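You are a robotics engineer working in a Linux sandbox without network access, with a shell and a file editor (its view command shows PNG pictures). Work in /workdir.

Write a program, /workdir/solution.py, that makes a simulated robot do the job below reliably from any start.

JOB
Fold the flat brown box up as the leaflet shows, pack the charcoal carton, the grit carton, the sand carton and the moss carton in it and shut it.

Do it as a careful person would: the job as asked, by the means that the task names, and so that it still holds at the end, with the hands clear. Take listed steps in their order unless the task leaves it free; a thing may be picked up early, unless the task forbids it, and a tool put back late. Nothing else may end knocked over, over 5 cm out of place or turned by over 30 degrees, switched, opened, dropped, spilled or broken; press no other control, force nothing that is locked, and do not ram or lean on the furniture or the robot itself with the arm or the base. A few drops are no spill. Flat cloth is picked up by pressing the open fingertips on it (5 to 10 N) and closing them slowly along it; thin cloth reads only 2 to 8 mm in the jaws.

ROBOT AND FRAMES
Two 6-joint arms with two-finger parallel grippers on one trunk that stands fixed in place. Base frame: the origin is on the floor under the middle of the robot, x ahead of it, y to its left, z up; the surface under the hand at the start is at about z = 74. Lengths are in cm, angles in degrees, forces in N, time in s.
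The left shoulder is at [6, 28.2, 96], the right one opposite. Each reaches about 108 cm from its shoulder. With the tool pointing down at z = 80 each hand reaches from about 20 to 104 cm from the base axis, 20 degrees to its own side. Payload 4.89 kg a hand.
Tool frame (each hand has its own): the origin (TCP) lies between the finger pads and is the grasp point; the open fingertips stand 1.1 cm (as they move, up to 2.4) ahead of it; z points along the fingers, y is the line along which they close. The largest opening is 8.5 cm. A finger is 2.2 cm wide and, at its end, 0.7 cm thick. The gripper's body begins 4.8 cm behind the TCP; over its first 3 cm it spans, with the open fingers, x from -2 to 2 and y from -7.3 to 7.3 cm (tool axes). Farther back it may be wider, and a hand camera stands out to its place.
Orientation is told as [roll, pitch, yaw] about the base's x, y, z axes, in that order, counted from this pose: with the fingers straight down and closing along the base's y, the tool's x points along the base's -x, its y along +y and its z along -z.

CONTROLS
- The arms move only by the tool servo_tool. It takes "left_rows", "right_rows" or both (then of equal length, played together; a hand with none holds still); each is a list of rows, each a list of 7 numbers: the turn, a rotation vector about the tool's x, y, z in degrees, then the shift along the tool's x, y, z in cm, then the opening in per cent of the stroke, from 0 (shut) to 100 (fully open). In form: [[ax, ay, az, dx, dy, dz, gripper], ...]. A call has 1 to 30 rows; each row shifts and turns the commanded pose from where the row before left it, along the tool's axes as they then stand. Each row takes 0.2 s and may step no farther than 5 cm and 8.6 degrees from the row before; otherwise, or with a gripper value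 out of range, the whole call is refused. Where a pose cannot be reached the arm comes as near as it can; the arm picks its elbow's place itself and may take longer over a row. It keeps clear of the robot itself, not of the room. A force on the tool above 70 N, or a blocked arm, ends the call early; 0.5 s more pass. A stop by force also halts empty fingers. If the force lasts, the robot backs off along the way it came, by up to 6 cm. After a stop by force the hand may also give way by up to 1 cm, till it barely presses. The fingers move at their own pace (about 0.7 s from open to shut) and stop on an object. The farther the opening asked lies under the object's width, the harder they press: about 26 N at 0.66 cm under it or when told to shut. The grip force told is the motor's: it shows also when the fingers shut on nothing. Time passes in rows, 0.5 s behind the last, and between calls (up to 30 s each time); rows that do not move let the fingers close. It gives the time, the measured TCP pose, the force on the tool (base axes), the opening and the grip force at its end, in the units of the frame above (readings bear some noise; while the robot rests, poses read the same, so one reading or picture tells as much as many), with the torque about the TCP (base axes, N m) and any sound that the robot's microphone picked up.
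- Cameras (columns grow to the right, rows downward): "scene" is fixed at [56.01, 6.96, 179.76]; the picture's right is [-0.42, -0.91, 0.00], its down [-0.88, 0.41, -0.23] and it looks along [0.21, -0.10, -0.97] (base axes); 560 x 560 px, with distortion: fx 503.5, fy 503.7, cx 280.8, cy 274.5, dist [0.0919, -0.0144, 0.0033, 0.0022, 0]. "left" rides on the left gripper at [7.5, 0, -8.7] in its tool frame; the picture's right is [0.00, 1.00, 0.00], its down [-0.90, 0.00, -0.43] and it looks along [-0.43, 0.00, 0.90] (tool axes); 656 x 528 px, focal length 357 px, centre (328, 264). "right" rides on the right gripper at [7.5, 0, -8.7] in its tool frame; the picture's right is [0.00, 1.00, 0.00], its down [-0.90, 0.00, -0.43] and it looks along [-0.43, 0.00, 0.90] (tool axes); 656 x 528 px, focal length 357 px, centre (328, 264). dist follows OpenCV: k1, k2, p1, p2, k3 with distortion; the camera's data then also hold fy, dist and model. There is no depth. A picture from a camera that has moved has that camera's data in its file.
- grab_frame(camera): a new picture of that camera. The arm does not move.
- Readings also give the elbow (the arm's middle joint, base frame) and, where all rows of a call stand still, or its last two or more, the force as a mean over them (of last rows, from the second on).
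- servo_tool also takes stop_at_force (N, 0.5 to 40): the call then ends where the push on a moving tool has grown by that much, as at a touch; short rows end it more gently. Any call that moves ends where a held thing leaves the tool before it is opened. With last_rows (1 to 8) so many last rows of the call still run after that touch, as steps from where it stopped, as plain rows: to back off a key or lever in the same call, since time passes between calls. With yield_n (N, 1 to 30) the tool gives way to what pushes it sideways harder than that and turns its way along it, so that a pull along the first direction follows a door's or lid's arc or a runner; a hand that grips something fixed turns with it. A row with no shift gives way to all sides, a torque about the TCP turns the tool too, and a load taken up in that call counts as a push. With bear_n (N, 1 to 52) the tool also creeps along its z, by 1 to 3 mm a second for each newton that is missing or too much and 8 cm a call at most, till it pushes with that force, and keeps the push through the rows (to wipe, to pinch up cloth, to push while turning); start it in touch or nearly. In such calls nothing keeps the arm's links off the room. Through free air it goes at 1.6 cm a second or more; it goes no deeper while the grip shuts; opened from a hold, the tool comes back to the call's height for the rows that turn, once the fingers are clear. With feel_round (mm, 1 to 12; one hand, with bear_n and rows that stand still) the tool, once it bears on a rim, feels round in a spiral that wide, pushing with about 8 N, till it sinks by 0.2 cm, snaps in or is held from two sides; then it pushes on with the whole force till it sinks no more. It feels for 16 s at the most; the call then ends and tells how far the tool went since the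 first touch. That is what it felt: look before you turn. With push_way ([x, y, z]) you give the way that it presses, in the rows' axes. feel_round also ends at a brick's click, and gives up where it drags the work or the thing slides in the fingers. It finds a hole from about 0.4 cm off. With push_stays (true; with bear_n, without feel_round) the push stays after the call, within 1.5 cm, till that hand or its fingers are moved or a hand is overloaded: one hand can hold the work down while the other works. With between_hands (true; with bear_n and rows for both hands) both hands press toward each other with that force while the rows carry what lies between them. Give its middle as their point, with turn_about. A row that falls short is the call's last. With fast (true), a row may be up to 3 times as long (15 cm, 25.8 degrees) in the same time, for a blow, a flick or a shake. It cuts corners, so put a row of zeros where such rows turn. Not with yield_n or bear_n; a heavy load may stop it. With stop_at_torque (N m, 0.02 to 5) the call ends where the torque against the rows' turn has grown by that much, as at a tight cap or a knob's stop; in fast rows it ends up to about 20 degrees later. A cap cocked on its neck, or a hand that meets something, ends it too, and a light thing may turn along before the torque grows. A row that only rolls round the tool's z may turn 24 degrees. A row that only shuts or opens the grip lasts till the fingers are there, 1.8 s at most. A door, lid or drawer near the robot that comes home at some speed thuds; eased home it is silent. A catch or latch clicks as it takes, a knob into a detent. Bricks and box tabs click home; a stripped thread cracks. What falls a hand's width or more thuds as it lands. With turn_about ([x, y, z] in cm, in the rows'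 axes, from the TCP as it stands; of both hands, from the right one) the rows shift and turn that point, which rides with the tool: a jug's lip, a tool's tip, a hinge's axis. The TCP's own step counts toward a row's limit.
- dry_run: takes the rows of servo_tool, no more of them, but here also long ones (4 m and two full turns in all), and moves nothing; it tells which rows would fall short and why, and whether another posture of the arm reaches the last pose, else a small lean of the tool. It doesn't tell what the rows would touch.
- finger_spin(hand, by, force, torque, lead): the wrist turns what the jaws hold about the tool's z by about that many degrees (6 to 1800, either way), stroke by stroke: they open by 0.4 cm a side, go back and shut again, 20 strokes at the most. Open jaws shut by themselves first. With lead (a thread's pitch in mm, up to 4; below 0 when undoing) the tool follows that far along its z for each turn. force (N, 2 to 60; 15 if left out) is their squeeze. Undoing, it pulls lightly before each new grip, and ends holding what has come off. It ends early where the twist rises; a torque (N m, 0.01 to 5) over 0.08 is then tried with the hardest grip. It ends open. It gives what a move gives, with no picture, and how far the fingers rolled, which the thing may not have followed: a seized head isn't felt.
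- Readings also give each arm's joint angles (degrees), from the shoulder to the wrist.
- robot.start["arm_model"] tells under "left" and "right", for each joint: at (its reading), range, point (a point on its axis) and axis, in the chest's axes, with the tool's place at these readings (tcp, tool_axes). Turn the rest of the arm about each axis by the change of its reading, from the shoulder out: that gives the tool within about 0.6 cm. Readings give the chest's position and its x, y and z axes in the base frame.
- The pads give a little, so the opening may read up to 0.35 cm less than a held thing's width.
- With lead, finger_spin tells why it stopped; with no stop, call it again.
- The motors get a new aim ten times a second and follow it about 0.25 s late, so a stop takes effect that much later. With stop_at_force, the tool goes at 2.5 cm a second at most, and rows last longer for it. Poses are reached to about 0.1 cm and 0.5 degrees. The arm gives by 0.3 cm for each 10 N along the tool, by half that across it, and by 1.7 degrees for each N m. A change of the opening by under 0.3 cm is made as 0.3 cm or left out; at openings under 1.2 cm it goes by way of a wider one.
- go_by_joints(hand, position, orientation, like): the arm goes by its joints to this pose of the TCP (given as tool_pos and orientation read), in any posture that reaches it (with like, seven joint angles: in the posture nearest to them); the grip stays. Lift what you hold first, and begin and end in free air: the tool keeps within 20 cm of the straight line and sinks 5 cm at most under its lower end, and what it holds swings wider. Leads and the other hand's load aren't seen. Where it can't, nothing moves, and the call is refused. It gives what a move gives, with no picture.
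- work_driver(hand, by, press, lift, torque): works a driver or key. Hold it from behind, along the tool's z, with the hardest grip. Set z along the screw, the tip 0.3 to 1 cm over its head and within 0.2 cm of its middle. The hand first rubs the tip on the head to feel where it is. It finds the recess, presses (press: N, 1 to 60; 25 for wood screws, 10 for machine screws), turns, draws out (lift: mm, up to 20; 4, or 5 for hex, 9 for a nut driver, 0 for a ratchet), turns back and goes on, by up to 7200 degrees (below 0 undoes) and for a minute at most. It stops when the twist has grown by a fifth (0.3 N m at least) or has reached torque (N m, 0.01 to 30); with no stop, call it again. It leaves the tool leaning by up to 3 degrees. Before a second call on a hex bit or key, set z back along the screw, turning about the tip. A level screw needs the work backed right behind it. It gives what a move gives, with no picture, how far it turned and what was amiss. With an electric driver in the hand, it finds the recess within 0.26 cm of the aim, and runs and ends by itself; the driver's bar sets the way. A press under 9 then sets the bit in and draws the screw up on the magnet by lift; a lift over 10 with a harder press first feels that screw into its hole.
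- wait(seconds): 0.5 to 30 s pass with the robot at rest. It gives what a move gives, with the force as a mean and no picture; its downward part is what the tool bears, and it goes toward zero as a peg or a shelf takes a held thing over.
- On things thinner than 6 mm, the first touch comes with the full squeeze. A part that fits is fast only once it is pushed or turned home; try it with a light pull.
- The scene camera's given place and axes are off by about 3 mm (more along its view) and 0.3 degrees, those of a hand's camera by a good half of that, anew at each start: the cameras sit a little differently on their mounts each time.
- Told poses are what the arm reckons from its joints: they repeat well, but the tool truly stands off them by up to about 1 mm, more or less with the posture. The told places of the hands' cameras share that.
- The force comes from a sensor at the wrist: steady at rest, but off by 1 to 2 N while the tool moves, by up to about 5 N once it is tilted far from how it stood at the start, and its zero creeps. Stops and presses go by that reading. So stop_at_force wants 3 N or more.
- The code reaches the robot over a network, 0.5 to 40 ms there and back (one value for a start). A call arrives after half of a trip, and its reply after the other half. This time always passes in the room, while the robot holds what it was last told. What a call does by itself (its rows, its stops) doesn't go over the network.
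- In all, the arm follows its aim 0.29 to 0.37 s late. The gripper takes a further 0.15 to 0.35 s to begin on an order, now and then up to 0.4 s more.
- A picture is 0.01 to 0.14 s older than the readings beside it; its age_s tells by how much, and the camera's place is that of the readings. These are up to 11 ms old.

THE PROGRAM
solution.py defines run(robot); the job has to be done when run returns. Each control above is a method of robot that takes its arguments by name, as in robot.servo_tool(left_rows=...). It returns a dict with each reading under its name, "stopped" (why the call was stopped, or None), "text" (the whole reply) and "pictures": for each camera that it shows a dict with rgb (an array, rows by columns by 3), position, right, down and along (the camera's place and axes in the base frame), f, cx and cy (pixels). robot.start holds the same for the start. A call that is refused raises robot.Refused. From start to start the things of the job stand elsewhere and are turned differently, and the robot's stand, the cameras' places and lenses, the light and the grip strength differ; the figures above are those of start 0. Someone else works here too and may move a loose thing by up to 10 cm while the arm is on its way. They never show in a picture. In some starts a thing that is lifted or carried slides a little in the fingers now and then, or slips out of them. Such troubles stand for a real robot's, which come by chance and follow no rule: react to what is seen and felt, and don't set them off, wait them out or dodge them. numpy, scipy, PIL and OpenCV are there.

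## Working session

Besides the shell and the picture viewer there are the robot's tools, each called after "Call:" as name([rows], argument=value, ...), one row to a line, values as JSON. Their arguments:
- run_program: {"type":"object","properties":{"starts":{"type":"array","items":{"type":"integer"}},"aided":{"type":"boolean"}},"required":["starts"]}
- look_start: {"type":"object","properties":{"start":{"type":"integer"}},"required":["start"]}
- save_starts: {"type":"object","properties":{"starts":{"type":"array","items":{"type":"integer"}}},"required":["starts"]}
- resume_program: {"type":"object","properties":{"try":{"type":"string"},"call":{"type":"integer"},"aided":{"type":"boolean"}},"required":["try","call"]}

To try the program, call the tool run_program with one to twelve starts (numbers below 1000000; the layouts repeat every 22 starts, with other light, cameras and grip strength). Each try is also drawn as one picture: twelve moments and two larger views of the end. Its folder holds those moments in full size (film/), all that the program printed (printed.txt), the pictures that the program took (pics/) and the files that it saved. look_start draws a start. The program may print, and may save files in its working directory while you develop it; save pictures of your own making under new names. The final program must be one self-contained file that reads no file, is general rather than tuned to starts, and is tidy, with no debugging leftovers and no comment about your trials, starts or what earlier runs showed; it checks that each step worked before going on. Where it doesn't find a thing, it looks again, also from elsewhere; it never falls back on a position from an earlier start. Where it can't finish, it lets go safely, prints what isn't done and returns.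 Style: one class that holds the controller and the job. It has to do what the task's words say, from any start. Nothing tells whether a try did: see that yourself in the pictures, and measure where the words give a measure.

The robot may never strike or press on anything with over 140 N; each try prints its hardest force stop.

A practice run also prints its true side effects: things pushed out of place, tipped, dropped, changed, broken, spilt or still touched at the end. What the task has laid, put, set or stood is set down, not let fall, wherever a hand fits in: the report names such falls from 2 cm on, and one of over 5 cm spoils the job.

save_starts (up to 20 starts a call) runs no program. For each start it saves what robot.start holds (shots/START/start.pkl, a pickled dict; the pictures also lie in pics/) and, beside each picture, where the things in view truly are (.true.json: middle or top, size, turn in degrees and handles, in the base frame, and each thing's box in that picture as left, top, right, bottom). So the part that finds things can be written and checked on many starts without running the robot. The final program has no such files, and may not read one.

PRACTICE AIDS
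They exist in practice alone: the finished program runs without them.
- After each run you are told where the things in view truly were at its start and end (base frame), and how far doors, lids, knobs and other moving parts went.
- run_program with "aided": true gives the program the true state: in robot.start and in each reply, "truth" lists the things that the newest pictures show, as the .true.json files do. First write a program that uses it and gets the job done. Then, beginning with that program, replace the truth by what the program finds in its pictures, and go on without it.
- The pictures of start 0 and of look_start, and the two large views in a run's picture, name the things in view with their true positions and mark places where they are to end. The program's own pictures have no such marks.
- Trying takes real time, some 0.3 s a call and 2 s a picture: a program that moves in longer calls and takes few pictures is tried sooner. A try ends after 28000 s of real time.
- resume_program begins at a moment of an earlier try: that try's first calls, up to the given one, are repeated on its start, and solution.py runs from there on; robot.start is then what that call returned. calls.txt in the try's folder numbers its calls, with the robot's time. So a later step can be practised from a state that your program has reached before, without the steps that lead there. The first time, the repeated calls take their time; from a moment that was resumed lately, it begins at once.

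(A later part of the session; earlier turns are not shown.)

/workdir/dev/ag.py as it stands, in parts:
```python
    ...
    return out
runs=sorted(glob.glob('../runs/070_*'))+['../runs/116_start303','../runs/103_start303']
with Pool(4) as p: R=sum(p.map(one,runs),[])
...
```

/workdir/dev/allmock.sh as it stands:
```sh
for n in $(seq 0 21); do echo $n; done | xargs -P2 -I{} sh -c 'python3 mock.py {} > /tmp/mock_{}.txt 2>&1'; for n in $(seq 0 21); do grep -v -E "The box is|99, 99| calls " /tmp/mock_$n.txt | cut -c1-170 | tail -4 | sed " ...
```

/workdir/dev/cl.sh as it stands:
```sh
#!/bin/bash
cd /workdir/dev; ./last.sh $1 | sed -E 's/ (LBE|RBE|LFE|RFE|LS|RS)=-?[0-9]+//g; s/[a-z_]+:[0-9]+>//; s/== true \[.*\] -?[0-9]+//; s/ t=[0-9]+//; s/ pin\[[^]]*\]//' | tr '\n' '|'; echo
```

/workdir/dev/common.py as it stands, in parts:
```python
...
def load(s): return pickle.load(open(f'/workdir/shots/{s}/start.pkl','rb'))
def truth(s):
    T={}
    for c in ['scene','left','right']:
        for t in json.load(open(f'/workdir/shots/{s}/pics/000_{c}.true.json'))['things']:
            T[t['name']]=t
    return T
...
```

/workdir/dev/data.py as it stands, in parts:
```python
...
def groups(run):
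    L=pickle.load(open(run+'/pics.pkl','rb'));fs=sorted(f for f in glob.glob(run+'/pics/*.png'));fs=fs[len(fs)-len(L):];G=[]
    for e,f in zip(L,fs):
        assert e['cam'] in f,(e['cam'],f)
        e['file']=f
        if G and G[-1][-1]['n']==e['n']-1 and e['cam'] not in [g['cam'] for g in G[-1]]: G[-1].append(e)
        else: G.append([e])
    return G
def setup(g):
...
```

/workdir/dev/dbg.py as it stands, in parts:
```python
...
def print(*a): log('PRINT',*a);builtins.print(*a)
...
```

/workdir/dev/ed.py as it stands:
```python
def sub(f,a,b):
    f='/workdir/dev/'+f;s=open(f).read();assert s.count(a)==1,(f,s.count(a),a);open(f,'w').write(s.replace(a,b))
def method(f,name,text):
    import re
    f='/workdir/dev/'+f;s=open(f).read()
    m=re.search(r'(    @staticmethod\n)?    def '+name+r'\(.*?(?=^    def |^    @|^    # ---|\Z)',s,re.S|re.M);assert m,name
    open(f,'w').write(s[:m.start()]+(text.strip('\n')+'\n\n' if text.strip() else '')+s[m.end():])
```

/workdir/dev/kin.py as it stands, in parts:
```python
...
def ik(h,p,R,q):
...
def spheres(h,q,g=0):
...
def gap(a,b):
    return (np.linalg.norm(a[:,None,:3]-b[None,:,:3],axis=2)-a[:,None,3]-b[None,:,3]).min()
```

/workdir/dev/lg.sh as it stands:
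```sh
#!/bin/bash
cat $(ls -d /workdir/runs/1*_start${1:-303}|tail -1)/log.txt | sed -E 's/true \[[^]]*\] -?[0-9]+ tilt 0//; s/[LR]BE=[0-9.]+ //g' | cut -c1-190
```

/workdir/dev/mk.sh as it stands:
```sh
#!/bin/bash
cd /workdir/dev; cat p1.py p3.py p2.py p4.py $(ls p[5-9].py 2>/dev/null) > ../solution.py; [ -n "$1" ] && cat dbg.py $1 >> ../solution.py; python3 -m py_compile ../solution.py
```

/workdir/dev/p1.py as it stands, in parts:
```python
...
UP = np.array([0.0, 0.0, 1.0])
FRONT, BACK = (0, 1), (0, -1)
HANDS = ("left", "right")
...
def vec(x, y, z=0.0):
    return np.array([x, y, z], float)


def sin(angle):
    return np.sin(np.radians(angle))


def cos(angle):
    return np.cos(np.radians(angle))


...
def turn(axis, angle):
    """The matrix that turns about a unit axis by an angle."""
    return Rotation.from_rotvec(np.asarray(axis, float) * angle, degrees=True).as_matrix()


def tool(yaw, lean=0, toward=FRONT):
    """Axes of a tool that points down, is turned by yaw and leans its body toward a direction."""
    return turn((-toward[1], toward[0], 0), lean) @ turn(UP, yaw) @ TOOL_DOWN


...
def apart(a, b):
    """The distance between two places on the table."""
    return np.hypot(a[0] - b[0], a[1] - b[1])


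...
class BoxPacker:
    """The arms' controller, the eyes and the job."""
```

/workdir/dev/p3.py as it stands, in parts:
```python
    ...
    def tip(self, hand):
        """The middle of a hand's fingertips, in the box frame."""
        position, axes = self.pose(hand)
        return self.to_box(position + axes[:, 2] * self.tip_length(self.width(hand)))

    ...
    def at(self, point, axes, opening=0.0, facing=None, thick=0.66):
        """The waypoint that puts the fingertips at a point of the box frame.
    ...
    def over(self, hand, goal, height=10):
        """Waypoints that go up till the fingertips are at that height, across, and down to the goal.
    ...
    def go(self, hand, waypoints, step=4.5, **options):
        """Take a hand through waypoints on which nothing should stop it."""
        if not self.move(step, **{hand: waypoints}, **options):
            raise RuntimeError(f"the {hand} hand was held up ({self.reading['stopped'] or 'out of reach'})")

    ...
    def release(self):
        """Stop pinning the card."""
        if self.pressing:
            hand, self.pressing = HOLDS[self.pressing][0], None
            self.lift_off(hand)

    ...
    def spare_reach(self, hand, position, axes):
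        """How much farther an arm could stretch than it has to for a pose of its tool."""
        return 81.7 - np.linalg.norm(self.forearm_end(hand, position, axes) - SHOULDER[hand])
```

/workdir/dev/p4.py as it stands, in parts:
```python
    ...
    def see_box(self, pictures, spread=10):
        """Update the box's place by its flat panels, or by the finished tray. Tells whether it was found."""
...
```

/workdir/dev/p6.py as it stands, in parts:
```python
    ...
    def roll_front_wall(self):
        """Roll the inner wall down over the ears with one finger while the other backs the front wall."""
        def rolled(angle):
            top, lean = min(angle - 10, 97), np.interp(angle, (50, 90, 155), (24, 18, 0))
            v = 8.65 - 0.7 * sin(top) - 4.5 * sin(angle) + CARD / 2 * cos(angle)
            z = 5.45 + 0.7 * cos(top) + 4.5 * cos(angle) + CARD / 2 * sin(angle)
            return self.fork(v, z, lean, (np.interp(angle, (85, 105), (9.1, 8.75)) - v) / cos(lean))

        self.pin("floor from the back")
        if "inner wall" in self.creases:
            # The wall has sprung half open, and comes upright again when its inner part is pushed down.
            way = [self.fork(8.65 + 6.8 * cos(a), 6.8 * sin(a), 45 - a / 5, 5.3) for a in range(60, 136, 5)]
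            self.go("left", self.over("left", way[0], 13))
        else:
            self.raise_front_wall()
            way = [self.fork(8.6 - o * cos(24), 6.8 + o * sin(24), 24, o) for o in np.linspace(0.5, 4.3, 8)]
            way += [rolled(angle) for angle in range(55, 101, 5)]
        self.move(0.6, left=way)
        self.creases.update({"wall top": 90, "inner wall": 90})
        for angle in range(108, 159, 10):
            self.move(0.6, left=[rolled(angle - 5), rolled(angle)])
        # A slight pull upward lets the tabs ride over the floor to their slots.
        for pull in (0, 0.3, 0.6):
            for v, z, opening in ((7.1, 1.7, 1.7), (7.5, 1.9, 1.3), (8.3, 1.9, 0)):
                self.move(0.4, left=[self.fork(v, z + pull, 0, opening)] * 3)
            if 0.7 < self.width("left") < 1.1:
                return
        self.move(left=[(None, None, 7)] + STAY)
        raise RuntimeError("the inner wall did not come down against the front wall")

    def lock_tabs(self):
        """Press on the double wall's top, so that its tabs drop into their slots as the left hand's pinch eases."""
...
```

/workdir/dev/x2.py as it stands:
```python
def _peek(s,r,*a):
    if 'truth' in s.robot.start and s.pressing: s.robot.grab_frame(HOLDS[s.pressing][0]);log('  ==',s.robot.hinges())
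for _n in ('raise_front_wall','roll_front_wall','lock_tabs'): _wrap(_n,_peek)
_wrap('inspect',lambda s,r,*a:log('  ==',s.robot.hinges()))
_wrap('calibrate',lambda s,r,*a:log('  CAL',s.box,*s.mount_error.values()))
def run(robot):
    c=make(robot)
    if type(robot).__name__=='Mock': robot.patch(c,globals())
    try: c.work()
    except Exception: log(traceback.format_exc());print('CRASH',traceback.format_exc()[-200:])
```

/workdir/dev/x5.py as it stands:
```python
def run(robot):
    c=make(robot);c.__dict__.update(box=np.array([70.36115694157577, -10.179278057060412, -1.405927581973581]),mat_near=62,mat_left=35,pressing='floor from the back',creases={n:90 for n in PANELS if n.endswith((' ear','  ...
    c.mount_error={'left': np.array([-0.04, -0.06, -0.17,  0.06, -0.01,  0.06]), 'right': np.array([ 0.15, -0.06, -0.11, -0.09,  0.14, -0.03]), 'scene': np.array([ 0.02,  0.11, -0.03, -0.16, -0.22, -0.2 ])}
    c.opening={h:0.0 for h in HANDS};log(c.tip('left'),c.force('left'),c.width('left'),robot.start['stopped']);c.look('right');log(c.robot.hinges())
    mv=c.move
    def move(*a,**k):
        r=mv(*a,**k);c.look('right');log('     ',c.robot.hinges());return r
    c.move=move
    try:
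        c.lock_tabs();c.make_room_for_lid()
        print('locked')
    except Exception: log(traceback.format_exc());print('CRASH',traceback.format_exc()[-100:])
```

```bash
cd /workdir/dev; cat kin.py | tail -32; tail -22 mock.py
```

```text
    K=np.array([[0,-a[2],a[1]],[a[2],0,-a[0]],[-a[1],a[0],0]]);return np.eye(3)+np.sin(t)*K+(1-np.cos(t))*K@K
def fk(h,q):
    m=M[h];R=np.eye(3);t=np.array([0,0,96.]);P=[];A=[]
    for k,i in enumerate(IDX):
        a=np.array(m['axis'][i]);a=a/np.linalg.norm(a);p=np.array(m['point'][i])
        P.append(R@p+t);A.append(R@a)
        r=rod(a,np.radians(q[k]-m['at'][i]));t=t+R@(p-r@p);R=R@r
    return R@np.array(m['tcp'])+t,R@np.array(m['tool_axes']).T,np.array(P),np.array(A)
def ik(h,p,R,q):
    q=np.array(q,float);rg=np.array(M[h]['range'])[IDX]
    for it in range(40):
        p0,R0_,P,A=fk(h,q)
        e=np.r_[p-p0,30*Rot.from_matrix(R@R0_.T).as_rotvec()]
        if np.linalg.norm(e)<.01: break
        J=np.vstack([np.cross(A,p0-P).T,30*A.T])
        d=np.degrees(np.linalg.solve(J.T@J+.5*np.eye(6),J.T@e))
        q=np.clip(q+d*min(1,15/np.abs(d).max()),rg[:,0],rg[:,1])
    return q,np.linalg.norm(e)
def spheres(h,q,g=0):
    p,R,P,A=fk(h,q);S=[]
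    def cap(a,b,r):
        for t in np.linspace(0,1,max(2,int(np.linalg.norm(b-a)/2))): S.append([*(a+(b-a)*t),r])
    n=P[4]-P[3];n/=np.linalg.norm(n);m=P[5]-P[4];m-=R[:,2]*(m@R[:,2]);w=P[4]+m;m/=np.linalg.norm(m)
    cap(P[2],P[3],4.2);cap(P[3]-n*3,P[4],4.2);cap(P[4]-m*3,w,4.2);cap(w-R[:,2]*3,p-R[:,2]*11,4.1)
    T=lambda *a:p+R@np.array(a)
    cap(T(3,0,-12),T(8,0,-9.7),1);S.append([*T(8,0,-9.7),2]);cap(T(-4,0,-9),T(-4,0,-11),2)
    o=g/100*4.25
    for s in(1,-1):
        cap(T(0,s*(o+.5),1.4-g*.013),T(0,s*(o+.6),-2),1.1);cap(T(0,s*(o+1.8),-2.8),T(0,s*(5+o*.25),-6.5-o*.4),1.6);cap(T(0,s*2,-6),T(0,s*2,-9),2.2)
    return np.array(S)
def gap(a,b):
    return (np.linalg.norm(a[:,None,:3]-b[None,:,:3],axis=2)-a[:,None,3]-b[None,:,3]).min()
            print(f'call {s.n} {list(rows)} gap {worst:.1f} err {err:.1f} elbow {el:.0f} post {low:.1f} w5 {w5:.2f} wall {wall:.0f} tab {tab:.1f}',' '.join(st),[d['q'].round().tolist() for d in s.st.values()] if err>.1 else [d['p'].round().tolist() for d in s.st.values()] if worst<1.5 else '')
        return s.reply()
    def wait(s,seconds): s.t+=seconds;return s.reply()
    def grab_frame(s,camera): return dict(truth=s.start['truth'],pictures={camera:s.start['pictures'][camera]},stopped=None,text='')
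    def patch(s,c,G):
        b=s.T['flat brown box'];S=dict(box=np.array([*b['centre'][:2],G['wrap'](b['yaw']-180)]));C={k[:-7]:np.array([*t['centre'][:2],t['yaw']]) for k,t in s.T.items() if 'carton' in k}
        s.c=c;c.look=lambda *a:[None]*len(a);c.calibrate=lambda p:0
        c.mat_near=66.5 if int(sys.argv[1]) in(4,7,16) else 61.8;c.mat_left=s.F-8.3
        def see_box(p,spread=0):
            if c.bench is None: c.box=S['box']
            elif spread==35: c.box=c.box+.8*(c.bench-c.box)
            return True
        def see_cartons(p): c.cartons={k:v.copy() for k,v in C.items()};return True
        c.see_box=see_box;c.see_cartons=see_cartons;c.fit_carton=lambda p,q:(q,0,1)
        f=c.shift_carton
        def shift(n,g,goal): f(n,g,goal);s.notes.append(f"{n[:2]}:{g[0][0]}{np.degrees(np.arcsin(g[1][2,0])):.0f}"+('L' if g[2]>5 else '')+('' if c.in_box(goal) else f'>({goal[0]:.0f},{goal[1]:.0f})'));C[n]=np.array(goal)
        c.shift_carton=shift;s.notes=[];c.clicks=2
        for k,v in dict(fit=lambda *a:(a[3],99,1),stands=lambda *a,**k:True,hide_packed=lambda p:p,lid_tilt=lambda p:0).items(): setattr(c,k,v)
if __name__=='__main__':
    os.makedirs('/tmp/mock',exist_ok=True);os.chdir('/tmp/mock')
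    sp=importlib.util.spec_from_file_location('sol','/workdir/solution.py');m=importlib.util.module_from_spec(sp);sp.loader.exec_module(m)
    r=Mock(int(sys.argv[1]));m.run(r);print(sys.argv[1],'calls',r.n,'t',round(r.t),*r.notes)
```

```bash
cd /workdir/dev; cat > pr.py <<'E'
from data import *
import kin
from common import truth,load
B=BoxPacker.__new__(BoxPacker)
Bs=[]
for n in range(22):
    b=truth(n)['flat brown box']['centre'];x=(66.5 if n in(4,7,16) else 61.8)+7
    Bs.append((x,round(max(b[1]-3,-22+0.7*max(0,x-69)),1)))
print(sorted(Bs))
st=load(0);Q={h:np.array(st[h+'_joint angles'])[kin.IDX] for h in HANDS}
def ev(box,u,yaw,l,d,pu=-4.5,zs=(5.5,9)):
    B.box=np.array([*box,0.]);p,R,_=B.at((pu,8.25,1.7),tool(0));ql,e=kin.ik('left',p,R,Q['left']);SL=kin.spheres('left',ql,35)
    g=99;s=99
    for z in zs:
        p,R,_=B.at((u,8.25,z),tool(yaw,l,(cos(d),sin(d))),facing=UP);q,e=kin.ik('right',p,R,Q['right']);g=min(g,kin.gap(SL,kin.spheres('right',q,0)));s=min(s,B.spare_reach('right',p,R))
    return round(g,1),round(s,1)
print('ok',ev((70.4,-10.2),4,90,22,0),'hit',ev((70.4,-10.2),4,90,22,0,-3.1))
worst=[(70.4,max(b[1] for b in Bs if b[0]<70)+1.8),(75,max(b[1] for b in Bs if b[0]>70)+1.8),(68,-23)]
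R=[]
for yaw in (45,70,90,110,135,160):
  for l in (15,22,30,38):
    for d in (0,-30,-45,-60,-90):
        r=np.array([ev(b,6,yaw,l,d) for b in worst]).min(0);R.append((min(r[0],r[1]-0.5),yaw,l,d,r))
for r in sorted(R,key=lambda r:-r[0])[:22]: print(r[1:])
E
time python3 pr.py
```

```text
[(68.8, -22.0), (68.8, -22.0), (68.8, -22.0), (68.8, -22.0), (68.8, -22.0), (68.8, -22.0), (68.8, -22.0), (68.8, -22.0), (68.8, -21.9), (68.8, -20.9), (68.8, -18.7), (68.8, -17.2), (68.8, -17.1), (68.8, -15.8), (68.8, -15.6), (68.8, -10.4), (68.8, -8.8), (68.8, -7.4), (68.8, -4.2), (73.5, -18.9), (73.5, -18.9), (73.5, -18.9)]
ok (np.float64(-0.3), np.float64(2.6)) hit (np.float64(-1.7), np.float64(2.6))
(160, 38, -60, array([4.1, 6. ]))
(135, 38, -60, array([3.9, 6. ]))
(110, 38, -60, array([3.8, 6. ]))
(135, 30, -60, array([3.8, 6.6]))
(160, 30, -60, array([3.4, 6.5]))
(90, 38, -60, array([3.3, 6. ]))
(110, 30, -60, array([3.2, 6.6]))
(45, 38, -60, array([3., 6.]))
(70, 38, -60, array([2.6, 6. ]))
(160, 38, -90, array([ 2.6, 15.3]))
(110, 38, -90, array([ 2.5, 15.3]))
(135, 38, -90, array([ 2.3, 15.3]))
(45, 30, -45, array([3. , 2.7]))
(70, 30, -45, array([2.2, 2.7]))
(90, 30, -45, array([2.5, 2.7]))
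(110, 30, -45, array([3.6, 2.7]))
(110, 30, -90, array([ 2.2, 13.8]))
(135, 30, -45, array([4. , 2.7]))
(160, 30, -45, array([4.1, 2.7]))
(45, 30, -60, array([2.1, 6.6]))
(90, 30, -60, array([2.1, 6.5]))
(90, 38, -90, array([ 2.1, 15.3]))
real	0m5.237s
user	0m5.035s
sys	0m0.134s
```

```bash
cd /workdir/dev; python3 - <<'E'
from ed import *
method('p6.py','lock_tabs','''    def lock_tabs(self):
        """Press on the double wall's top, so that its tabs drop into their slots as the left hand's pinch eases."""
        axes = turn(UP, 30) @ tool(90, 32, BACK)
        spot = vec(6, self.tip("left")[1] - 0.1) - axes @ (1.1, 0, 0)
        self.release()
        for depth in (4.3, 3.6):
            self.move(left=[(None, None, 0.0)] * 3)
            self.go("right", self.over("right", self.at(spot + 7.5 * UP, axes), 9))
            self.go("right", [self.at(spot + depth * UP, axes)] * 2, step=0.5)
            self.move(left=[(None, None, 3.0)] * 3)
            self.go("right", [self.at(spot + 7.5 * UP, axes)], step=1)
            if self.clicks >= 2:
                return
        raise RuntimeError("the tabs did not click home")
''')
E
./mk.sh x5.py
```

```text
(no output)
```

Call:
resume_program(try="117_start303", call=175, aided=true)

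```text
start 303: the program ran to its end; ended at 384 s after 27 calls; force stops 0; side effects: none; picture: runs/120_start303/film.png
truly, at the start (base frame, cm): flat brown box middle [80.2, -7.4, 74.2], turned 174.0 degrees; charcoal carton middle [66.6, 17.3, 75.0], turned 89.0 degrees; flat brown box inside top [80.2, -7.6, 74.3], turned 174.0 degrees; grit carton middle [83.5, 19.6, 75.0], turned -45.0 degrees; sand carton middle [81.2, 35.5, 75.0], turned -126.0 degrees; moss carton middle [99.5, 21.7, 75.0], turned -151.0 degrees; finial middle [68.2, 43.4, 75.4], turned -90.0 degrees; finial middle [68.2, 48.0, 75.4], turned -90.0 degrees; finial middle [72.8, 43.4, 75.4], turned -90.0 degrees; finial middle [72.8, 48.0, 75.4], turned -90.0 degrees; corner post middle [81.8, 46.5, 81.9], turned -90.0 degrees; flat brown box right back ear middle [67.8, -17.5, 74.2], turned to -0.0 degrees (shut 90.0, open 0.0); flat brown box right side middle [68.9, -6.3, 74.2], turned to -0.0 degrees (shut 90.0, open 0.0); corner post middle [86.4, 46.5, 81.9], turned -90.0 degrees; flat brown box right lid wing middle [67.8, -28.8, 74.1], turned to -0.0 degrees (shut 90.0, open 0.0); flat brown box right front ear middle [70.1, 4.9, 74.2], turned to 0.0 degrees (shut 90.0, open 0.0)
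truly, at the end (base frame, cm): flat brown box middle [69.7, 0.0, 74.1], turned -180.0 degrees; charcoal carton middle [66.6, 17.3, 75.0], turned 89.0 degrees; grit carton middle [83.5, 19.6, 75.0], turned -45.0 degrees; sand carton middle [81.2, 35.5, 75.0], turned -126.0 degrees; moss carton middle [99.5, 21.7, 75.0], turned -151.0 degrees; flat brown box wall top middle [69.7, 8.4, 79.5], turned to 84.7 degrees (shut 90.0, open 0.0); flat brown box right front ear middle [64.1, 8.4, 76.7], turned to 89.6 degrees (shut 90.0, open 0.0); flat brown box inner wall middle [69.7, 8.0, 76.9], turned to 94.5 degrees (shut 90.0, open 0.0); flat brown box front wall middle [69.7, 8.7, 76.8], turned to 89.5 degrees (shut 90.0, open 0.0); flat brown box right side middle [61.1, 0.0, 76.8], turned to 91.1 degrees (shut 90.0, open 0.0); flat brown box left side middle [78.3, 0.0, 76.8], turned to 91.0 degrees (shut 90.0, open 0.0); flat brown box right back ear middle [64.1, -8.3, 76.7], turned to 89.4 degrees (shut 90.0, open 0.0); flat brown box left back ear middle [75.4, -8.3, 76.8], turned to 90.3 degrees (shut 90.0, open 0.0); flat brown box back wall middle [69.7, -11.3, 74.2], turned to 0.0 degrees (shut 90.0, open 0.0); flat brown box lid middle [69.7, -22.1, 74.2], turned to -0.1 degrees (shut 90.0, open 0.0); flat brown box lid flap middle [69.7, -32.4, 74.2], turned to 0.3 degrees (shut 90.0, open 0.0)
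truly, parts that move: flat brown box right back ear turns from 90 (shut) to 0 (open) degrees: -0 at the start, -0 to 89.5 on the way, 89.4 at the end; flat brown box right side turns from 90 (shut) to 0 (open) degrees: -0 at the start, -0 to 91.1 on the way, 91.1 at the end; flat brown box right lid wing turns from 90 (shut) to 0 (open) degrees: -0 at the start, -0 to 0.4 on the way, 0.4 at the end; flat brown box right front ear turns from 90 (shut) to 0 (open) degrees: 0 at the start, 0 to 89.9 on the way, 89.6 at the end; flat brown box inner wall turns from 90 (shut) to 0 (open) degrees: 118.7 at the start, 92.4 to 118.7 on the way, 94.5 at the end; flat brown box wall top turns from 90 (shut) to 0 (open) degrees: 60.8 at the start, 60.8 to 86.8 on the way, 84.7 at the end; flat brown box front wall turns from 90 (shut) to 0 (open) degrees: 90.4 at the start, 89.5 to 90.4 on the way, 89.5 at the end; flat brown box left back ear turns from 90 (shut) to 0 (open) degrees: 90.4 at the start, 90.3 to 90.4 on the way, 90.3 at the end
locked
```

```bash
cd /workdir/dev; ./lg.sh | sed -E 's/[a-z_]+:[0-9]+>//g; s/[LR]FE=[0-9.]+ //g' | grep -v CARTONS
```

```text
[-3.1   8.29  1.84] [  3.   -12.13  -0.3 ] 0.92 None
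 FW=90.4 IW=118.7 LS=91.0 RS=91.1 WT=60.8
2 t=362 lift_off:260 r [ 0.02 -3.56  7.24] F[-1.3  1.1 -0.1] w0.0 
       FW=90.4 IW=118.5 LS=91.0 RS=91.1 WT=61.1
4 t=364 lock_tabs:1105 l [-3.09  8.69  1.88] F[-0.4 -0.1 -0.1] w0.92 
       FW=90.4 IW=118.5 LS=91.0 RS=91.1 WT=61.1
6 t=366 lock_tabs:1106 r [5.64 9.04 8.09] F[-0.6  0.6  0.9] w0.0 
       FW=90.4 IW=118.4 LS=91.0 RS=91.1 WT=61.1
8 t=369 lock_tabs:1107 r [5.74 9.02 6.3 ] F[-5.4 -0.9 29.1] w0.0 
       FW=90.4 IW=117.8 LS=91.0 RS=91.1 WT=61.9
10 t=370 lock_tabs:1108 l [-3.18  8.74  1.96] F[-0.4  0.5 -0.3] w3.0  heard: click, click
      true [70.5, -9.8, 74.3] -2 tilt 1 FW=89.5 IW=92.5 LS=91.0 RS=91.1 WT=86.8
12 t=372 lock_tabs:1109 r [5.64 9.06 8.07] F[-0.6  0.6  0. ] w0.0 
       FW=89.5 IW=92.4 LS=91.0 RS=91.1 WT=86.8
14 t=374 make_room_for_lid:1122 r [  0.05 -16.02  23.89] F[-0.4  1.2 -0.3] w0.0 
       FW=89.5 IW=92.4 LS=91.0 RS=91.1 WT=86.8
16 t=377 make_room_for_lid:1123 l [-4.52  8.7   1.49] F[-0.5 -0.1  0. ] w3.0 
       FW=89.5 IW=92.4 LS=91.0 RS=91.1 WT=86.8
18 t=379 make_room_for_lid:1124 l [-4.52  8.71  1.43] F[-0.2 -0.2 -0.1] w0.92 
       FW=89.9 IW=94.2 LS=91.0 RS=91.1 WT=86.3
20 t=381 make_room_for_lid:1126 l [-4.58  8.71  1.58] F[-0.1 -0.2 -0.5] w0.92 
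       FW=89.6 IW=94.3 LS=91.0 RS=91.1 WT=86.2
22 t=383 let_go:815 l [-4.59  8.7   1.61] F[ 0.  -0.2 -0.3] w2.04 
       FW=89.5 IW=94.5 LS=91.0 RS=91.1 WT=84.7
24 t=384 let_go:817 l [-4.51  8.64  8.59] F[-0.1  0.4 -0.2] w2.04 
       FW=89.5 IW=94.5 LS=91.0 RS=91.1 WT=84.7
  BOX True [69.63  0.08  0.34]  FW=89.5 IW=94.5 LS=91.0 RS=91.1 WT=84.7
PRINT locked
```

```bash
cd /workdir/dev; python3 - <<'E'
from ed import *
sub('p6.py','''        axes = turn(UP, 30) @ tool(90, 32, BACK)
        spot = vec(6, self.tip("left")[1] - 0.1) - axes @ (1.1, 0, 0)
        self.release()
''','''        self.release()
        axes = turn(UP, 30) @ tool(90, 32, BACK)
        spot = vec(6, self.tip("left")[1] - 0.1) - axes @ (1.1, 0, 0)
''')
sub('p6.py','''            if self.clicks >= 2:
                return
''','''            if self.clicks >= 2:
                self.creases.update({"front wall": 90, "wall top": 90, "inner wall": 90})
                return
''')
sub('p6.py','''        self.creases.update({"wall top": 90, "inner wall": 90})
''','''        self.creases.update({"front wall": 50, "wall top": 45, "inner wall": 65})  # As it springs back if let go.
''')
E
cat > ag2.py <<'E'
from data import *
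import re
for run in ['../runs/116_start303','../runs/117_start303']:
    for g in groups(run):
        w=re.sub(r':\d+','',g[-1]['where']).split('>')
        if w[-1] not in('pin','survey'): continue
        B,P,t,_=setup(g);B.box=np.array([70.35,-10.3,-1.7]);B.creases.update({"front wall": 50, "wall top": 45, "inner wall": 65})
        fits=[];f=B.fit_box
        def fb(*a): r=f(*a);fits.append(r);return r
        B.fit_box=fb;r=B.see_box(P);print(w[-1],r,[(round(apart(p,t),1),a) for p,a in fits])
E
python3 ag2.py; grep -n '"front wall"\|"inner wall"\|clicks' p[2-7].py | cut -c1-150
```

```text
survey True [(np.float64(0.1), 193), (np.float64(0.1), 193)]
pin False [(np.float64(0.5), 37), (np.float64(0.5), 37)]
pin False [(np.float64(0.5), 37), (np.float64(1.6), 20)]
survey True [(np.float64(0.1), 194), (np.float64(0.1), 194)]
pin False [(np.float64(0.5), 37), (np.float64(0.5), 37)]
survey True [(np.float64(0.0), 196), (np.float64(0.0), 196)]
pin False [(np.float64(0.5), 37), (np.float64(0.5), 37)]
p3.py:10:        self.clicks = 0
p3.py:94:            self.clicks += sum(line.count("click") for line in self.reading["text"].splitlines() if "heard" in line)
p4.py:14:        marks = [solid for name, solid in solids.items() if solid[:, 2].max() < 1 or self.clicks and name in TRAY]
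p4.py:15:        walls = [placed(solid, self.box) for solid in solids.values() if solid[:, 2].max() > 1 and not self.clicks]
p6.py:151:        self.creases["front wall"] = 90
p6.py:162:        if "inner wall" in self.creases:
p6.py:171:        self.creases.update({"front wall": 50, "wall top": 45, "inner wall": 65})  # As it springs back if let go.
p6.py:194:            if self.clicks >= 2:
p6.py:195:                self.creases.update({"front wall": 90, "wall top": 90, "inner wall": 90})
p7.py:56:                    if "front wall" not in self.creases:
```

```bash
cd /workdir/dev; ./mk.sh x2.py; time bash allmock.sh | head -40
```

```text
15: call 138 ['left'] gap 44.1 err 0.0 elbow 59 post 2.1 w5 1.00 wall 31 tab 6.6 attempt:1218 pack:911 shift:65 shift_carton:829 pick:747 go:233 
15: call 139 ['left'] gap 44.9 err 0.0 elbow 61 post 2.1 w5 1.00 wall 31 tab 4.1 attempt:1218 pack:911 shift:65 shift_carton:829 pick:748 
15: call 141 ['left'] gap 13.0 err 0.0 elbow 52 post 2.4 w5 1.00 wall 31 tab 7.3 attempt:1218 pack:911 shift:65 shift_carton:831 carry:780 
real	0m52.360s
user	1m40.266s
sys	0m1.465s
```

```bash
cd /workdir/dev; python3 -c "
from common import truth
print([(n,truth(n)['flat brown box']['centre'][1]) for n in range(22) if truth(n)['flat brown box']['centre'][1]>-9])"; python3 -c "print([(n,n%22) for n in (2200,)])"
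```

```text
[(6, -4.4), (8, -1.2), (17, -7.4), (19, -5.8)]
[(2200, 0)]
```

Call:
run_program(starts=[2208,2204,2217,2207,2201,2213], aided=true)

```text
start 2208: the program ran to its end; ended at 506 s after 230 calls; force stops 0; side effects: none; picture: runs/121_start2208/film.png
truly, at the start (base frame, cm): flat brown box middle [75.6, -1.2, 74.1], turned -162.0 degrees; charcoal carton middle [71.0, 27.0, 75.0], turned 168.0 degrees; flat brown box inside top [75.7, -1.4, 74.3], turned -162.0 degrees; grit carton middle [85.0, 31.0, 75.0], turned -104.0 degrees; sand carton middle [101.7, 23.0, 75.0], turned -171.0 degrees; moss carton middle [91.0, 17.3, 75.0], turned 6.0 degrees; flat brown box right side middle [64.9, -4.8, 74.1], turned to -0.0 degrees (shut 90.0, open 0.0); flat brown box right back ear middle [68.4, -15.5, 74.1], turned to 0.0 degrees (shut 90.0, open 0.0); finial middle [68.2, 43.4, 75.4], turned -90.0 degrees; flat brown box right front ear middle [61.4, 5.9, 74.1], turned to -0.0 degrees (shut 90.0, open 0.0); flat brown box back wall middle [79.2, -12.0, 74.1], turned to -0.0 degrees (shut 90.0, open 0.0); finial middle [68.2, 48.0, 75.4], turned -90.0 degrees; flat brown box right lid wing middle [72.9, -25.8, 74.1], turned to 0.0 degrees (shut 90.0, open 0.0); finial middle [72.8, 43.4, 75.4], turned -90.0 degrees; flat brown box front wall middle [72.1, 9.5, 74.1], turned to -0.0 degrees (shut 90.0, open 0.0); finial middle [72.8, 48.0, 75.4], turned -90.0 degrees
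truly, at the end (base frame, cm): flat brown box middle [70.3, 6.0, 74.1], turned -180.0 degrees; flat brown box lid middle [70.3, 5.3, 79.7], turned to 90.6 degrees (shut 90.0, open 0.0); flat brown box wall top middle [70.3, 14.4, 79.5], turned to 88.5 degrees (shut 90.0, open 0.0); flat brown box right lid wing middle [62.1, 5.7, 77.7], turned to 89.9 degrees (shut 90.0, open 0.0); flat brown box lid flap middle [70.3, 13.6, 77.8], turned to 88.9 degrees (shut 90.0, open 0.0); flat brown box right side middle [61.6, 6.0, 76.8], turned to 89.9 degrees (shut 90.0, open 0.0); flat brown box back wall middle [70.3, -2.7, 76.8], turned to 87.5 degrees (shut 90.0, open 0.0); flat brown box left lid wing middle [78.4, 5.7, 77.7], turned to 91.4 degrees (shut 90.0, open 0.0); flat brown box right back ear middle [64.6, -2.3, 76.8], turned to 89.7 degrees (shut 90.0, open 0.0); flat brown box inner wall middle [70.3, 14.0, 76.9], turned to 90.8 degrees (shut 90.0, open 0.0); flat brown box front wall middle [70.3, 14.7, 76.8], turned to 89.5 degrees (shut 90.0, open 0.0); flat brown box right front ear middle [64.5, 14.4, 76.8], turned to 89.6 degrees (shut 90.0, open 0.0); flat brown box left side middle [79.0, 6.1, 76.8], turned to 89.5 degrees (shut 90.0, open 0.0); finial middle [68.2, 43.4, 75.4], turned -90.0 degrees; finial middle [72.8, 43.4, 75.4], turned -90.0 degrees; leaflet middle [111.4, -4.0, 87.3], turned -92.0 degrees
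truly, parts that move: flat brown box right side turns from 90 (shut) to 0 (open) degrees: -0 at the start, -0.6 to 161.4 on the way, 89.9 at the end; flat brown box right back ear turns from 90 (shut) to 0 (open) degrees: 0 at the start, -78.9 to 164.5 on the way, 89.7 at the end; flat brown box right front ear turns from 90 (shut) to 0 (open) degrees: -0 at the start, -44.2 to 165.4 on the way, 89.6 at the end; flat brown box back wall turns from 90 (shut) to 0 (open) degrees: -0 at the start, -0.7 to 91.2 on the way, 87.5 at the end; flat brown box right lid wing turns from 90 (shut) to 0 (open) degrees: 0 at the start, 0 to 167.6 on the way, 89.9 at the end; flat brown box front wall turns from 90 (shut) to 0 (open) degrees: -0 at the start, -0 to 90.6 on the way, 89.5 at the end; flat brown box wall top turns from 90 (shut) to 0 (open) degrees: -0 at the start, -0 to 98.3 on the way, 88.5 at the end; flat brown box inner wall turns from 90 (shut) to 0 (open) degrees: -0 at the start, -0 to 110.1 on the way, 90.8 at the end
The box is folded, packed and shut.

start 2204: the program ran to its end; ended at 498 s after 233 calls; force stops 0; side effects: none; picture: runs/121_start2204/film.png
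truly, at the start (base frame, cm): flat brown box middle [82.4, -21.9, 74.2], turned -160.0 degrees; charcoal carton middle [79.7, 8.8, 75.0], turned -121.0 degrees; flat brown box inside top [82.5, -22.0, 74.3], turned -160.0 degrees; grit carton middle [90.8, 4.3, 75.0], turned -106.0 degrees; sand carton middle [90.4, 20.4, 75.0], turned -145.0 degrees; moss carton middle [99.8, 6.5, 75.0], turned 72.0 degrees; finial middle [73.2, 28.4, 75.4], turned -90.0 degrees; finial middle [73.2, 33.0, 75.4], turned -90.0 degrees; flat brown box right front ear middle [68.0, -15.1, 74.2], turned to 0.0 degrees (shut 90.0, open 0.0); finial middle [77.8, 28.4, 75.4], turned -90.0 degrees; finial middle [77.8, 33.0, 75.4], turned -90.0 degrees; flat brown box right side middle [71.8, -25.7, 74.2], turned to -0.0 degrees (shut 90.0, open 0.0); corner post middle [86.8, 31.5, 81.9], turned -90.0 degrees; flat brown box right back ear middle [75.6, -36.3, 74.2], turned to -0.0 degrees (shut 90.0, open 0.0); top frame middle [77.2, 47.2, 74.5], turned -90.0 degrees; flat brown box front wall middle [78.6, -11.2, 74.2], turned to 0.0 degrees (shut 90.0, open 0.0)
truly, at the end (base frame, cm): flat brown box middle [75.1, -8.9, 74.1], turned -180.0 degrees; flat brown box lid middle [75.1, -9.6, 79.6], turned to 91.1 degrees (shut 90.0, open 0.0); flat brown box wall top middle [75.1, -0.5, 79.5], turned to 90.4 degrees (shut 90.0, open 0.0); flat brown box right lid wing middle [66.9, -9.2, 77.6], turned to 89.9 degrees (shut 90.0, open 0.0); flat brown box right side middle [66.4, -8.9, 76.8], turned to 90.1 degrees (shut 90.0, open 0.0); flat brown box lid flap middle [75.1, -1.3, 77.6], turned to 88.5 degrees (shut 90.0, open 0.0); flat brown box back wall middle [75.1, -17.6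, 76.8], turned to 87.5 degrees (shut 90.0, open 0.0); flat brown box right back ear middle [69.4, -17.2, 76.8], turned to 89.5 degrees (shut 90.0, open 0.0); flat brown box left lid wing middle [83.2, -9.2, 77.6], turned to 92.1 degrees (shut 90.0, open 0.0); flat brown box inner wall middle [75.1, -0.9, 76.8], turned to 88.8 degrees (shut 90.0, open 0.0); flat brown box front wall middle [75.0, -0.2, 76.8], turned to 89.5 degrees (shut 90.0, open 0.0); flat brown box right front ear middle [69.3, -0.5, 76.8], turned to 89.6 degrees (shut 90.0, open 0.0); flat brown box left side middle [83.7, -8.8, 76.8], turned to 90.2 degrees (shut 90.0, open 0.0); finial middle [77.8, 28.4, 75.4], turned -90.0 degrees
truly, parts that move: flat brown box right front ear turns from 90 (shut) to 0 (open) degrees: 0 at the start, -44 to 166.4 on the way, 89.6 at the end; flat brown box right side turns from 90 (shut) to 0 (open) degrees: -0 at the start, -0.2 to 161.1 on the way, 90.1 at the end; flat brown box right back ear turns from 90 (shut) to 0 (open) degrees: -0 at the start, -78.8 to 165.8 on the way, 89.5 at the end; flat brown box front wall turns from 90 (shut) to 0 (open) degrees: 0 at the start, 0 to 90.7 on the way, 89.5 at the end; flat brown box right lid wing turns from 90 (shut) to 0 (open) degrees: -0 at the start, -0 to 167.3 on the way, 89.9 at the end; flat brown box back wall turns from 90 (shut) to 0 (open) degrees: -0.1 at the start, -0.4 to 90.7 on the way, 87.5 at the end; flat brown box inner wall turns from 90 (shut) to 0 (open) degrees: 0 at the start, 0 to 99.3 on the way, 88.8 at the end; flat brown box lid turns from 90 (shut) to 0 (open) degrees: 0.1 at the start, -2.3 to 91.9 on the way, 91.1 at the end
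The box is folded, packed and shut.

start 2217: the program ran to its end; ended at 490 s after 231 calls; force stops 0; side effects: none; picture: runs/121_start2217/film.png
truly, at the start (base frame, cm): flat brown box middle [80.2, -7.4, 74.2], turned 174.0 degrees; charcoal carton middle [66.6, 17.3, 75.0], turned 89.0 degrees; flat brown box inside top [80.2, -7.6, 74.3], turned 174.0 degrees; grit carton middle [83.5, 19.6, 75.0], turned -45.0 degrees; sand carton middle [81.2, 35.5, 75.0], turned -126.0 degrees; moss carton middle [99.5, 21.7, 75.0], turned -151.0 degrees; flat brown box right back ear middle [67.8, -17.5, 74.2], turned to -0.0 degrees (shut 90.0, open 0.0); flat brown box right lid wing middle [67.8, -28.8, 74.1], turned to -0.0 degrees (shut 90.0, open 0.0); flat brown box back wall middle [79.1, -18.7, 74.2], turned to -0.1 degrees (shut 90.0, open 0.0); flat brown box lid middle [78.0, -29.4, 74.1], turned to 0.1 degrees (shut 90.0, open 0.0); finial middle [68.2, 43.4, 75.4], turned -90.0 degrees; flat brown box right side middle [68.9, -6.3, 74.2], turned to -0.0 degrees (shut 90.0, open 0.0); finial middle [72.8, 43.4, 75.4], turned -90.0 degrees; finial middle [68.2, 48.0, 75.4], turned -90.0 degrees; flat brown box lid flap middle [77.0, -39.7, 74.1], turned to -0.0 degrees (shut 90.0, open 0.0); corner post middle [81.8, 46.5, 81.9], turned -90.0 degrees
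truly, at the end (base frame, cm): flat brown box middle [69.6, -0.6, 74.1], turned -180.0 degrees; flat brown box lid middle [69.6, -1.3, 79.8], turned to 90.3 degrees (shut 90.0, open 0.0); flat brown box wall top middle [69.6, 7.7, 79.5], turned to 89.4 degrees (shut 90.0, open 0.0); flat brown box right lid wing middle [61.4, -0.9, 77.7], turned to 90.1 degrees (shut 90.0, open 0.0); flat brown box lid flap middle [69.6, 6.9, 77.9], turned to 89.1 degrees (shut 90.0, open 0.0); flat brown box right side middle [61.0, -0.6, 76.8], turned to 89.8 degrees (shut 90.0, open 0.0); flat brown box back wall middle [69.6, -9.4, 76.8], turned to 87.5 degrees (shut 90.0, open 0.0); flat brown box right back ear middle [63.9, -9.0, 76.8], turned to 89.5 degrees (shut 90.0, open 0.0); flat brown box left lid wing middle [77.8, -0.9, 77.7], turned to 90.8 degrees (shut 90.0, open 0.0); flat brown box inner wall middle [69.6, 7.4, 76.8], turned to 89.9 degrees (shut 90.0, open 0.0); flat brown box front wall middle [69.6, 8.1, 76.8], turned to 89.5 degrees (shut 90.0, open 0.0); flat brown box right front ear middle [63.9, 7.7, 76.8], turned to 89.6 degrees (shut 90.0, open 0.0); flat brown box left side middle [78.3, -0.6, 76.8], turned to 90.1 degrees (shut 90.0, open 0.0)
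truly, parts that move: flat brown box right back ear turns from 90 (shut) to 0 (open) degrees: -0 at the start, -78.8 to 167.7 on the way, 89.5 at the end; flat brown box right lid wing turns from 90 (shut) to 0 (open) degrees: -0 at the start, -0 to 168 on the way, 90.1 at the end; flat brown box back wall turns from 90 (shut) to 0 (open) degrees: -0.1 at the start, -0.5 to 90.8 on the way, 87.5 at the end; flat brown box lid turns from 90 (shut) to 0 (open) degrees: 0.1 at the start, -2.7 to 90.8 on the way, 90.3 at the end; flat brown box right side turns from 90 (shut) to 0 (open) degrees: -0 at the start, -0.2 to 161.2 on the way, 89.8 at the end; flat brown box lid flap turns from 90 (shut) to 0 (open) degrees: -0 at the start, -0 to 152.8 on the way, 89.1 at the end; flat brown box right front ear turns from 90 (shut) to 0 (open) degrees: 0 at the start, -78.9 to 165.4 on the way, 89.6 at the end; flat brown box inner wall turns from 90 (shut) to 0 (open) degrees: 0 at the start, -0.5 to 109.6 on the way, 89.9 at the end
The box is folded, packed and shut.

start 2207: the program ran to its end; ended at 524 s after 244 calls; force stops 0; side effects: none; picture: runs/121_start2207/film.png
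truly, at the start (base frame, cm): flat brown box middle [83.4, -17.4, 74.1], turned -164.0 degrees; charcoal carton middle [73.6, 8.0, 75.0], turned -117.0 degrees; flat brown box inside top [83.4, -17.5, 74.3], turned -164.0 degrees; grit carton middle [87.6, 18.1, 75.0], turned -14.0 degrees; sand carton middle [93.6, 7.9, 75.0], turned 78.0 degrees; moss carton middle [72.9, 20.7, 75.0], turned 161.0 degrees; finial middle [73.2, 28.4, 75.4], turned -90.0 degrees; finial middle [73.2, 33.0, 75.4], turned -90.0 degrees; finial middle [77.8, 28.4, 75.4], turned -90.0 degrees; finial middle [77.8, 33.0, 75.4], turned -90.0 degrees; flat brown box right front ear middle [69.5, -9.5, 74.1], turned to -0.0 degrees (shut 90.0, open 0.0); flat brown box right side middle [72.5, -20.4, 74.1], turned to -0.0 degrees (shut 90.0, open 0.0); corner post middle [86.8, 31.5, 81.9], turned -90.0 degrees; top frame middle [77.2, 47.2, 74.5], turned -90.0 degrees; flat brown box right back ear middle [75.5, -31.2, 74.1], turned to 0.0 degrees (shut 90.0, open 0.0); corner post middle [91.4, 31.5, 81.9], turned -90.0 degrees
truly, at the end (base frame, cm): flat brown box middle [74.9, -8.9, 74.1], turned 180.0 degrees; flat brown box lid middle [74.9, -9.6, 79.7], turned to 91.0 degrees (shut 90.0, open 0.0); flat brown box wall top middle [74.9, -0.5, 79.5], turned to 90.4 degrees (shut 90.0, open 0.0); flat brown box right lid wing middle [66.7, -9.2, 77.6], turned to 89.4 degrees (shut 90.0, open 0.0); flat brown box right side middle [66.3, -8.8, 76.8], turned to 90.0 degrees (shut 90.0, open 0.0); flat brown box lid flap middle [74.9, -1.3, 77.7], turned to 88.5 degrees (shut 90.0, open 0.0); flat brown box back wall middle [74.9, -17.6, 76.8], turned to 87.5 degrees (shut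 90.0, open 0.0); flat brown box right back ear middle [69.2, -17.2, 76.8], turned to 89.5 degrees (shut 90.0, open 0.0); flat brown box left lid wing middle [83.1, -9.2, 77.6], turned to 90.4 degrees (shut 90.0, open 0.0); flat brown box inner wall middle [74.9, -0.9, 76.8], turned to 88.9 degrees (shut 90.0, open 0.0); flat brown box front wall middle [74.9, -0.2, 76.8], turned to 89.5 degrees (shut 90.0, open 0.0); flat brown box right front ear middle [69.2, -0.5, 76.8], turned to 89.6 degrees (shut 90.0, open 0.0); flat brown box left side middle [83.6, -8.9, 76.8], turned to 90.0 degrees (shut 90.0, open 0.0); leaflet middle [118.0, -30.7, 87.3], turned -88.0 degrees
truly, parts that move: flat brown box right front ear turns from 90 (shut) to 0 (open) degrees: -0 at the start, -78.6 to 166.5 on the way, 89.6 at the end; flat brown box right side turns from 90 (shut) to 0 (open) degrees: -0 at the start, -0.4 to 161 on the way, 90 at the end; flat brown box right back ear turns from 90 (shut) to 0 (open) degrees: 0 at the start, -78.6 to 166.2 on the way, 89.5 at the end; flat brown box right lid wing turns from 90 (shut) to 0 (open) degrees: 0 at the start, -0.2 to 166.6 on the way, 89.4 at the end; flat brown box inner wall turns from 90 (shut) to 0 (open) degrees: -0 at the start, -0.5 to 108.8 on the way, 88.9 at the end; flat brown box back wall turns from 90 (shut) to 0 (open) degrees: -0 at the start, -0.6 to 90.8 on the way, 87.5 at the end; flat brown box wall top turns from 90 (shut) to 0 (open) degrees: -0 at the start, -0 to 97.6 on the way, 90.4 at the end; flat brown box lid turns from 90 (shut) to 0 (open) degrees: 0 at the start, -2.2 to 91.3 on the way, 91 at the end
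The box is folded, packed and shut.

start 2201: the program ran to its end; ended at 486 s after 228 calls; force stops 0; side effects: none; picture: runs/121_start2201/film.png
truly, at the start (base frame, cm): flat brown box middle [73.1, -14.1, 74.1], turned -170.0 degrees; charcoal carton middle [69.2, 13.2, 75.0], turned -4.0 degrees; flat brown box inside top [73.1, -14.2, 74.3], turned -170.0 degrees; grit carton middle [81.9, 13.0, 75.0], turned 149.0 degrees; sand carton middle [68.2, 25.5, 75.0], turned -3.0 degrees; moss carton middle [100.3, 4.1, 75.0], turned -60.0 degrees; flat brown box right side middle [61.9, -16.0, 74.1], turned to 0.0 degrees (shut 90.0, open 0.0); flat brown box right front ear middle [60.0, -4.9, 74.1], turned to -0.0 degrees (shut 90.0, open 0.0); flat brown box right back ear middle [63.9, -27.1, 74.1], turned to 0.0 degrees (shut 90.0, open 0.0); finial middle [68.2, 33.4, 75.4], turned -90.0 degrees; finial middle [68.2, 38.0, 75.4], turned -90.0 degrees; flat brown box front wall middle [71.2, -2.9, 74.1], turned to -0.0 degrees (shut 90.0, open 0.0); flat brown box back wall middle [75.0, -25.2, 74.1], turned to -0.0 degrees (shut 90.0, open 0.0); finial middle [72.8, 33.4, 75.4], turned -90.0 degrees; flat brown box wall top middle [70.7, 0.0, 74.1], turned to -0.0 degrees (shut 90.0, open 0.0); finial middle [72.8, 38.0, 75.4], turned -90.0 degrees
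truly, at the end (base frame, cm): flat brown box middle [69.9, -7.3, 74.1], turned -179.0 degrees; flat brown box lid middle [70.0, -8.0, 79.5], turned to 91.9 degrees (shut 90.0, open 0.0); flat brown box wall top middle [69.9, 1.0, 79.5], turned to 89.3 degrees (shut 90.0, open 0.0); flat brown box right lid wing middle [61.8, -7.8, 77.5], turned to 90.4 degrees (shut 90.0, open 0.0); flat brown box right side middle [61.3, -7.4, 76.8], turned to 90.0 degrees (shut 90.0, open 0.0); flat brown box lid flap middle [69.9, 0.2, 77.4], turned to 87.7 degrees (shut 90.0, open 0.0); flat brown box back wall middle [70.0, -16.1, 76.8], turned to 87.6 degrees (shut 90.0, open 0.0); flat brown box right back ear middle [64.3, -15.7, 76.8], turned to 89.5 degrees (shut 90.0, open 0.0); flat brown box left lid wing middle [78.1, -7.6, 77.5], turned to 91.7 degrees (shut 90.0, open 0.0); flat brown box inner wall middle [69.9, 0.6, 76.8], turned to 89.9 degrees (shut 90.0, open 0.0); flat brown box front wall middle [69.9, 1.4, 76.8], turned to 89.5 degrees (shut 90.0, open 0.0); flat brown box right front ear middle [64.2, 1.0, 76.8], turned to 89.6 degrees (shut 90.0, open 0.0); flat brown box left side middle [78.6, -7.2, 76.8], turned to 89.7 degrees (shut 90.0, open 0.0); leaflet middle [112.3, -25.7, 87.3], turned -74.0 degrees
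truly, parts that move: flat brown box right side turns from 90 (shut) to 0 (open) degrees: 0 at the start, -0.3 to 161.1 on the way, 90 at the end; flat brown box right front ear turns from 90 (shut) to 0 (open) degrees: -0 at the start, -78.8 to 165.7 on the way, 89.6 at the end; flat brown box right back ear turns from 90 (shut) to 0 (open) degrees: 0 at the start, -78.9 to 166.7 on the way, 89.5 at the end; flat brown box front wall turns from 90 (shut) to 0 (open) degrees: -0 at the start, -0.1 to 90.6 on the way, 89.5 at the end; flat brown box back wall turns from 90 (shut) to 0 (open) degrees: -0 at the start, -0.5 to 90.9 on the way, 87.6 at the end; flat brown box wall top turns from 90 (shut) to 0 (open) degrees: -0 at the start, -0 to 98 on the way, 89.3 at the end; flat brown box lid turns from 90 (shut) to 0 (open) degrees: 0 at the start, -2.4 to 92.2 on the way, 91.9 at the end; flat brown box right lid wing turns from 90 (shut) to 0 (open) degrees: 0 at the start, -0.1 to 168.1 on the way, 90.4 at the end
The box is folded, packed and shut.

start 2213: the program ran to its end; ended at 482 s after 231 calls; force stops 0; side effects: none; picture: runs/121_start2213/film.png
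truly, at the start (base frame, cm): flat brown box middle [79.4, -14.2, 74.1], turned -149.0 degrees; charcoal carton middle [89.1, 8.3, 75.0], turned 163.0 degrees; flat brown box inside top [79.4, -14.3, 74.3], turned -149.0 degrees; grit carton middle [89.1, 20.1, 75.0], turned 18.0 degrees; sand carton middle [100.5, 17.2, 75.0], turned 0.0 degrees; moss carton middle [71.9, 21.3, 75.0], turned -76.0 degrees; flat brown box right side middle [69.6, -19.9, 74.1], turned to -0.0 degrees (shut 90.0, open 0.0); flat brown box right back ear middle [75.3, -29.6, 74.1], turned to 0.0 degrees (shut 90.0, open 0.0); flat brown box right front ear middle [63.9, -10.2, 74.1], turned to -0.0 degrees (shut 90.0, open 0.0); finial middle [68.2, 33.4, 75.4], turned -90.0 degrees; finial middle [68.2, 38.0, 75.4], turned -90.0 degrees; flat brown box back wall middle [85.1, -23.9, 74.1], turned to -0.0 degrees (shut 90.0, open 0.0); flat brown box right lid wing middle [81.9, -38.8, 74.1], turned to 0.0 degrees (shut 90.0, open 0.0); finial middle [72.8, 33.4, 75.4], turned -90.0 degrees; finial middle [72.8, 38.0, 75.4], turned -90.0 degrees; corner post middle [81.8, 36.5, 81.9], turned -90.0 degrees
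truly, at the end (base frame, cm): flat brown box middle [70.1, -7.1, 74.1], turned -180.0 degrees; flat brown box lid middle [70.1, -7.8, 79.6], turned to 91.4 degrees (shut 90.0, open 0.0); flat brown box wall top middle [70.1, 1.2, 79.4], turned to 90.8 degrees (shut 90.0, open 0.0); flat brown box right lid wing middle [61.9, -7.5, 77.5], turned to 89.9 degrees (shut 90.0, open 0.0); flat brown box right side middle [61.5, -7.2, 76.8], turned to 90.2 degrees (shut 90.0, open 0.0); flat brown box lid flap middle [70.1, 0.4, 77.6], turned to 88.2 degrees (shut 90.0, open 0.0); flat brown box back wall middle [70.2, -15.9, 76.8], turned to 87.5 degrees (shut 90.0, open 0.0); flat brown box right back ear middle [64.5, -15.5, 76.8], turned to 89.5 degrees (shut 90.0, open 0.0); flat brown box left lid wing middle [78.3, -7.4, 77.5], turned to 90.5 degrees (shut 90.0, open 0.0); flat brown box inner wall middle [70.1, 0.9, 76.8], turned to 88.4 degrees (shut 90.0, open 0.0); flat brown box front wall middle [70.1, 1.6, 76.8], turned to 89.5 degrees (shut 90.0, open 0.0); flat brown box right front ear middle [64.4, 1.2, 76.8], turned to 89.6 degrees (shut 90.0, open 0.0); flat brown box left side middle [78.8, -7.0, 76.8], turned to 90.1 degrees (shut 90.0, open 0.0)
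truly, parts that move: flat brown box right side turns from 90 (shut) to 0 (open) degrees: -0 at the start, -0.4 to 161.3 on the way, 90.2 at the end; flat brown box right back ear turns from 90 (shut) to 0 (open) degrees: 0 at the start, -78.8 to 166.9 on the way, 89.5 at the end; flat brown box right front ear turns from 90 (shut) to 0 (open) degrees: -0 at the start, -78.9 to 164.9 on the way, 89.6 at the end; flat brown box back wall turns from 90 (shut) to 0 (open) degrees: -0 at the start, -0.8 to 91.2 on the way, 87.5 at the end; flat brown box right lid wing turns from 90 (shut) to 0 (open) degrees: 0 at the start, -0.2 to 167.6 on the way, 89.9 at the end; flat brown box inner wall turns from 90 (shut) to 0 (open) degrees: -0 at the start, -0 to 110 on the way, 88.4 at the end; flat brown box wall top turns from 90 (shut) to 0 (open) degrees: -0 at the start, -0 to 98 on the way, 90.8 at the end; flat brown box left front ear turns from 90 (shut) to 0 (open) degrees: -0 at the start, -78.9 to 165.7 on the way, 89.6 at the end
The box is folded, packed and shut.
```

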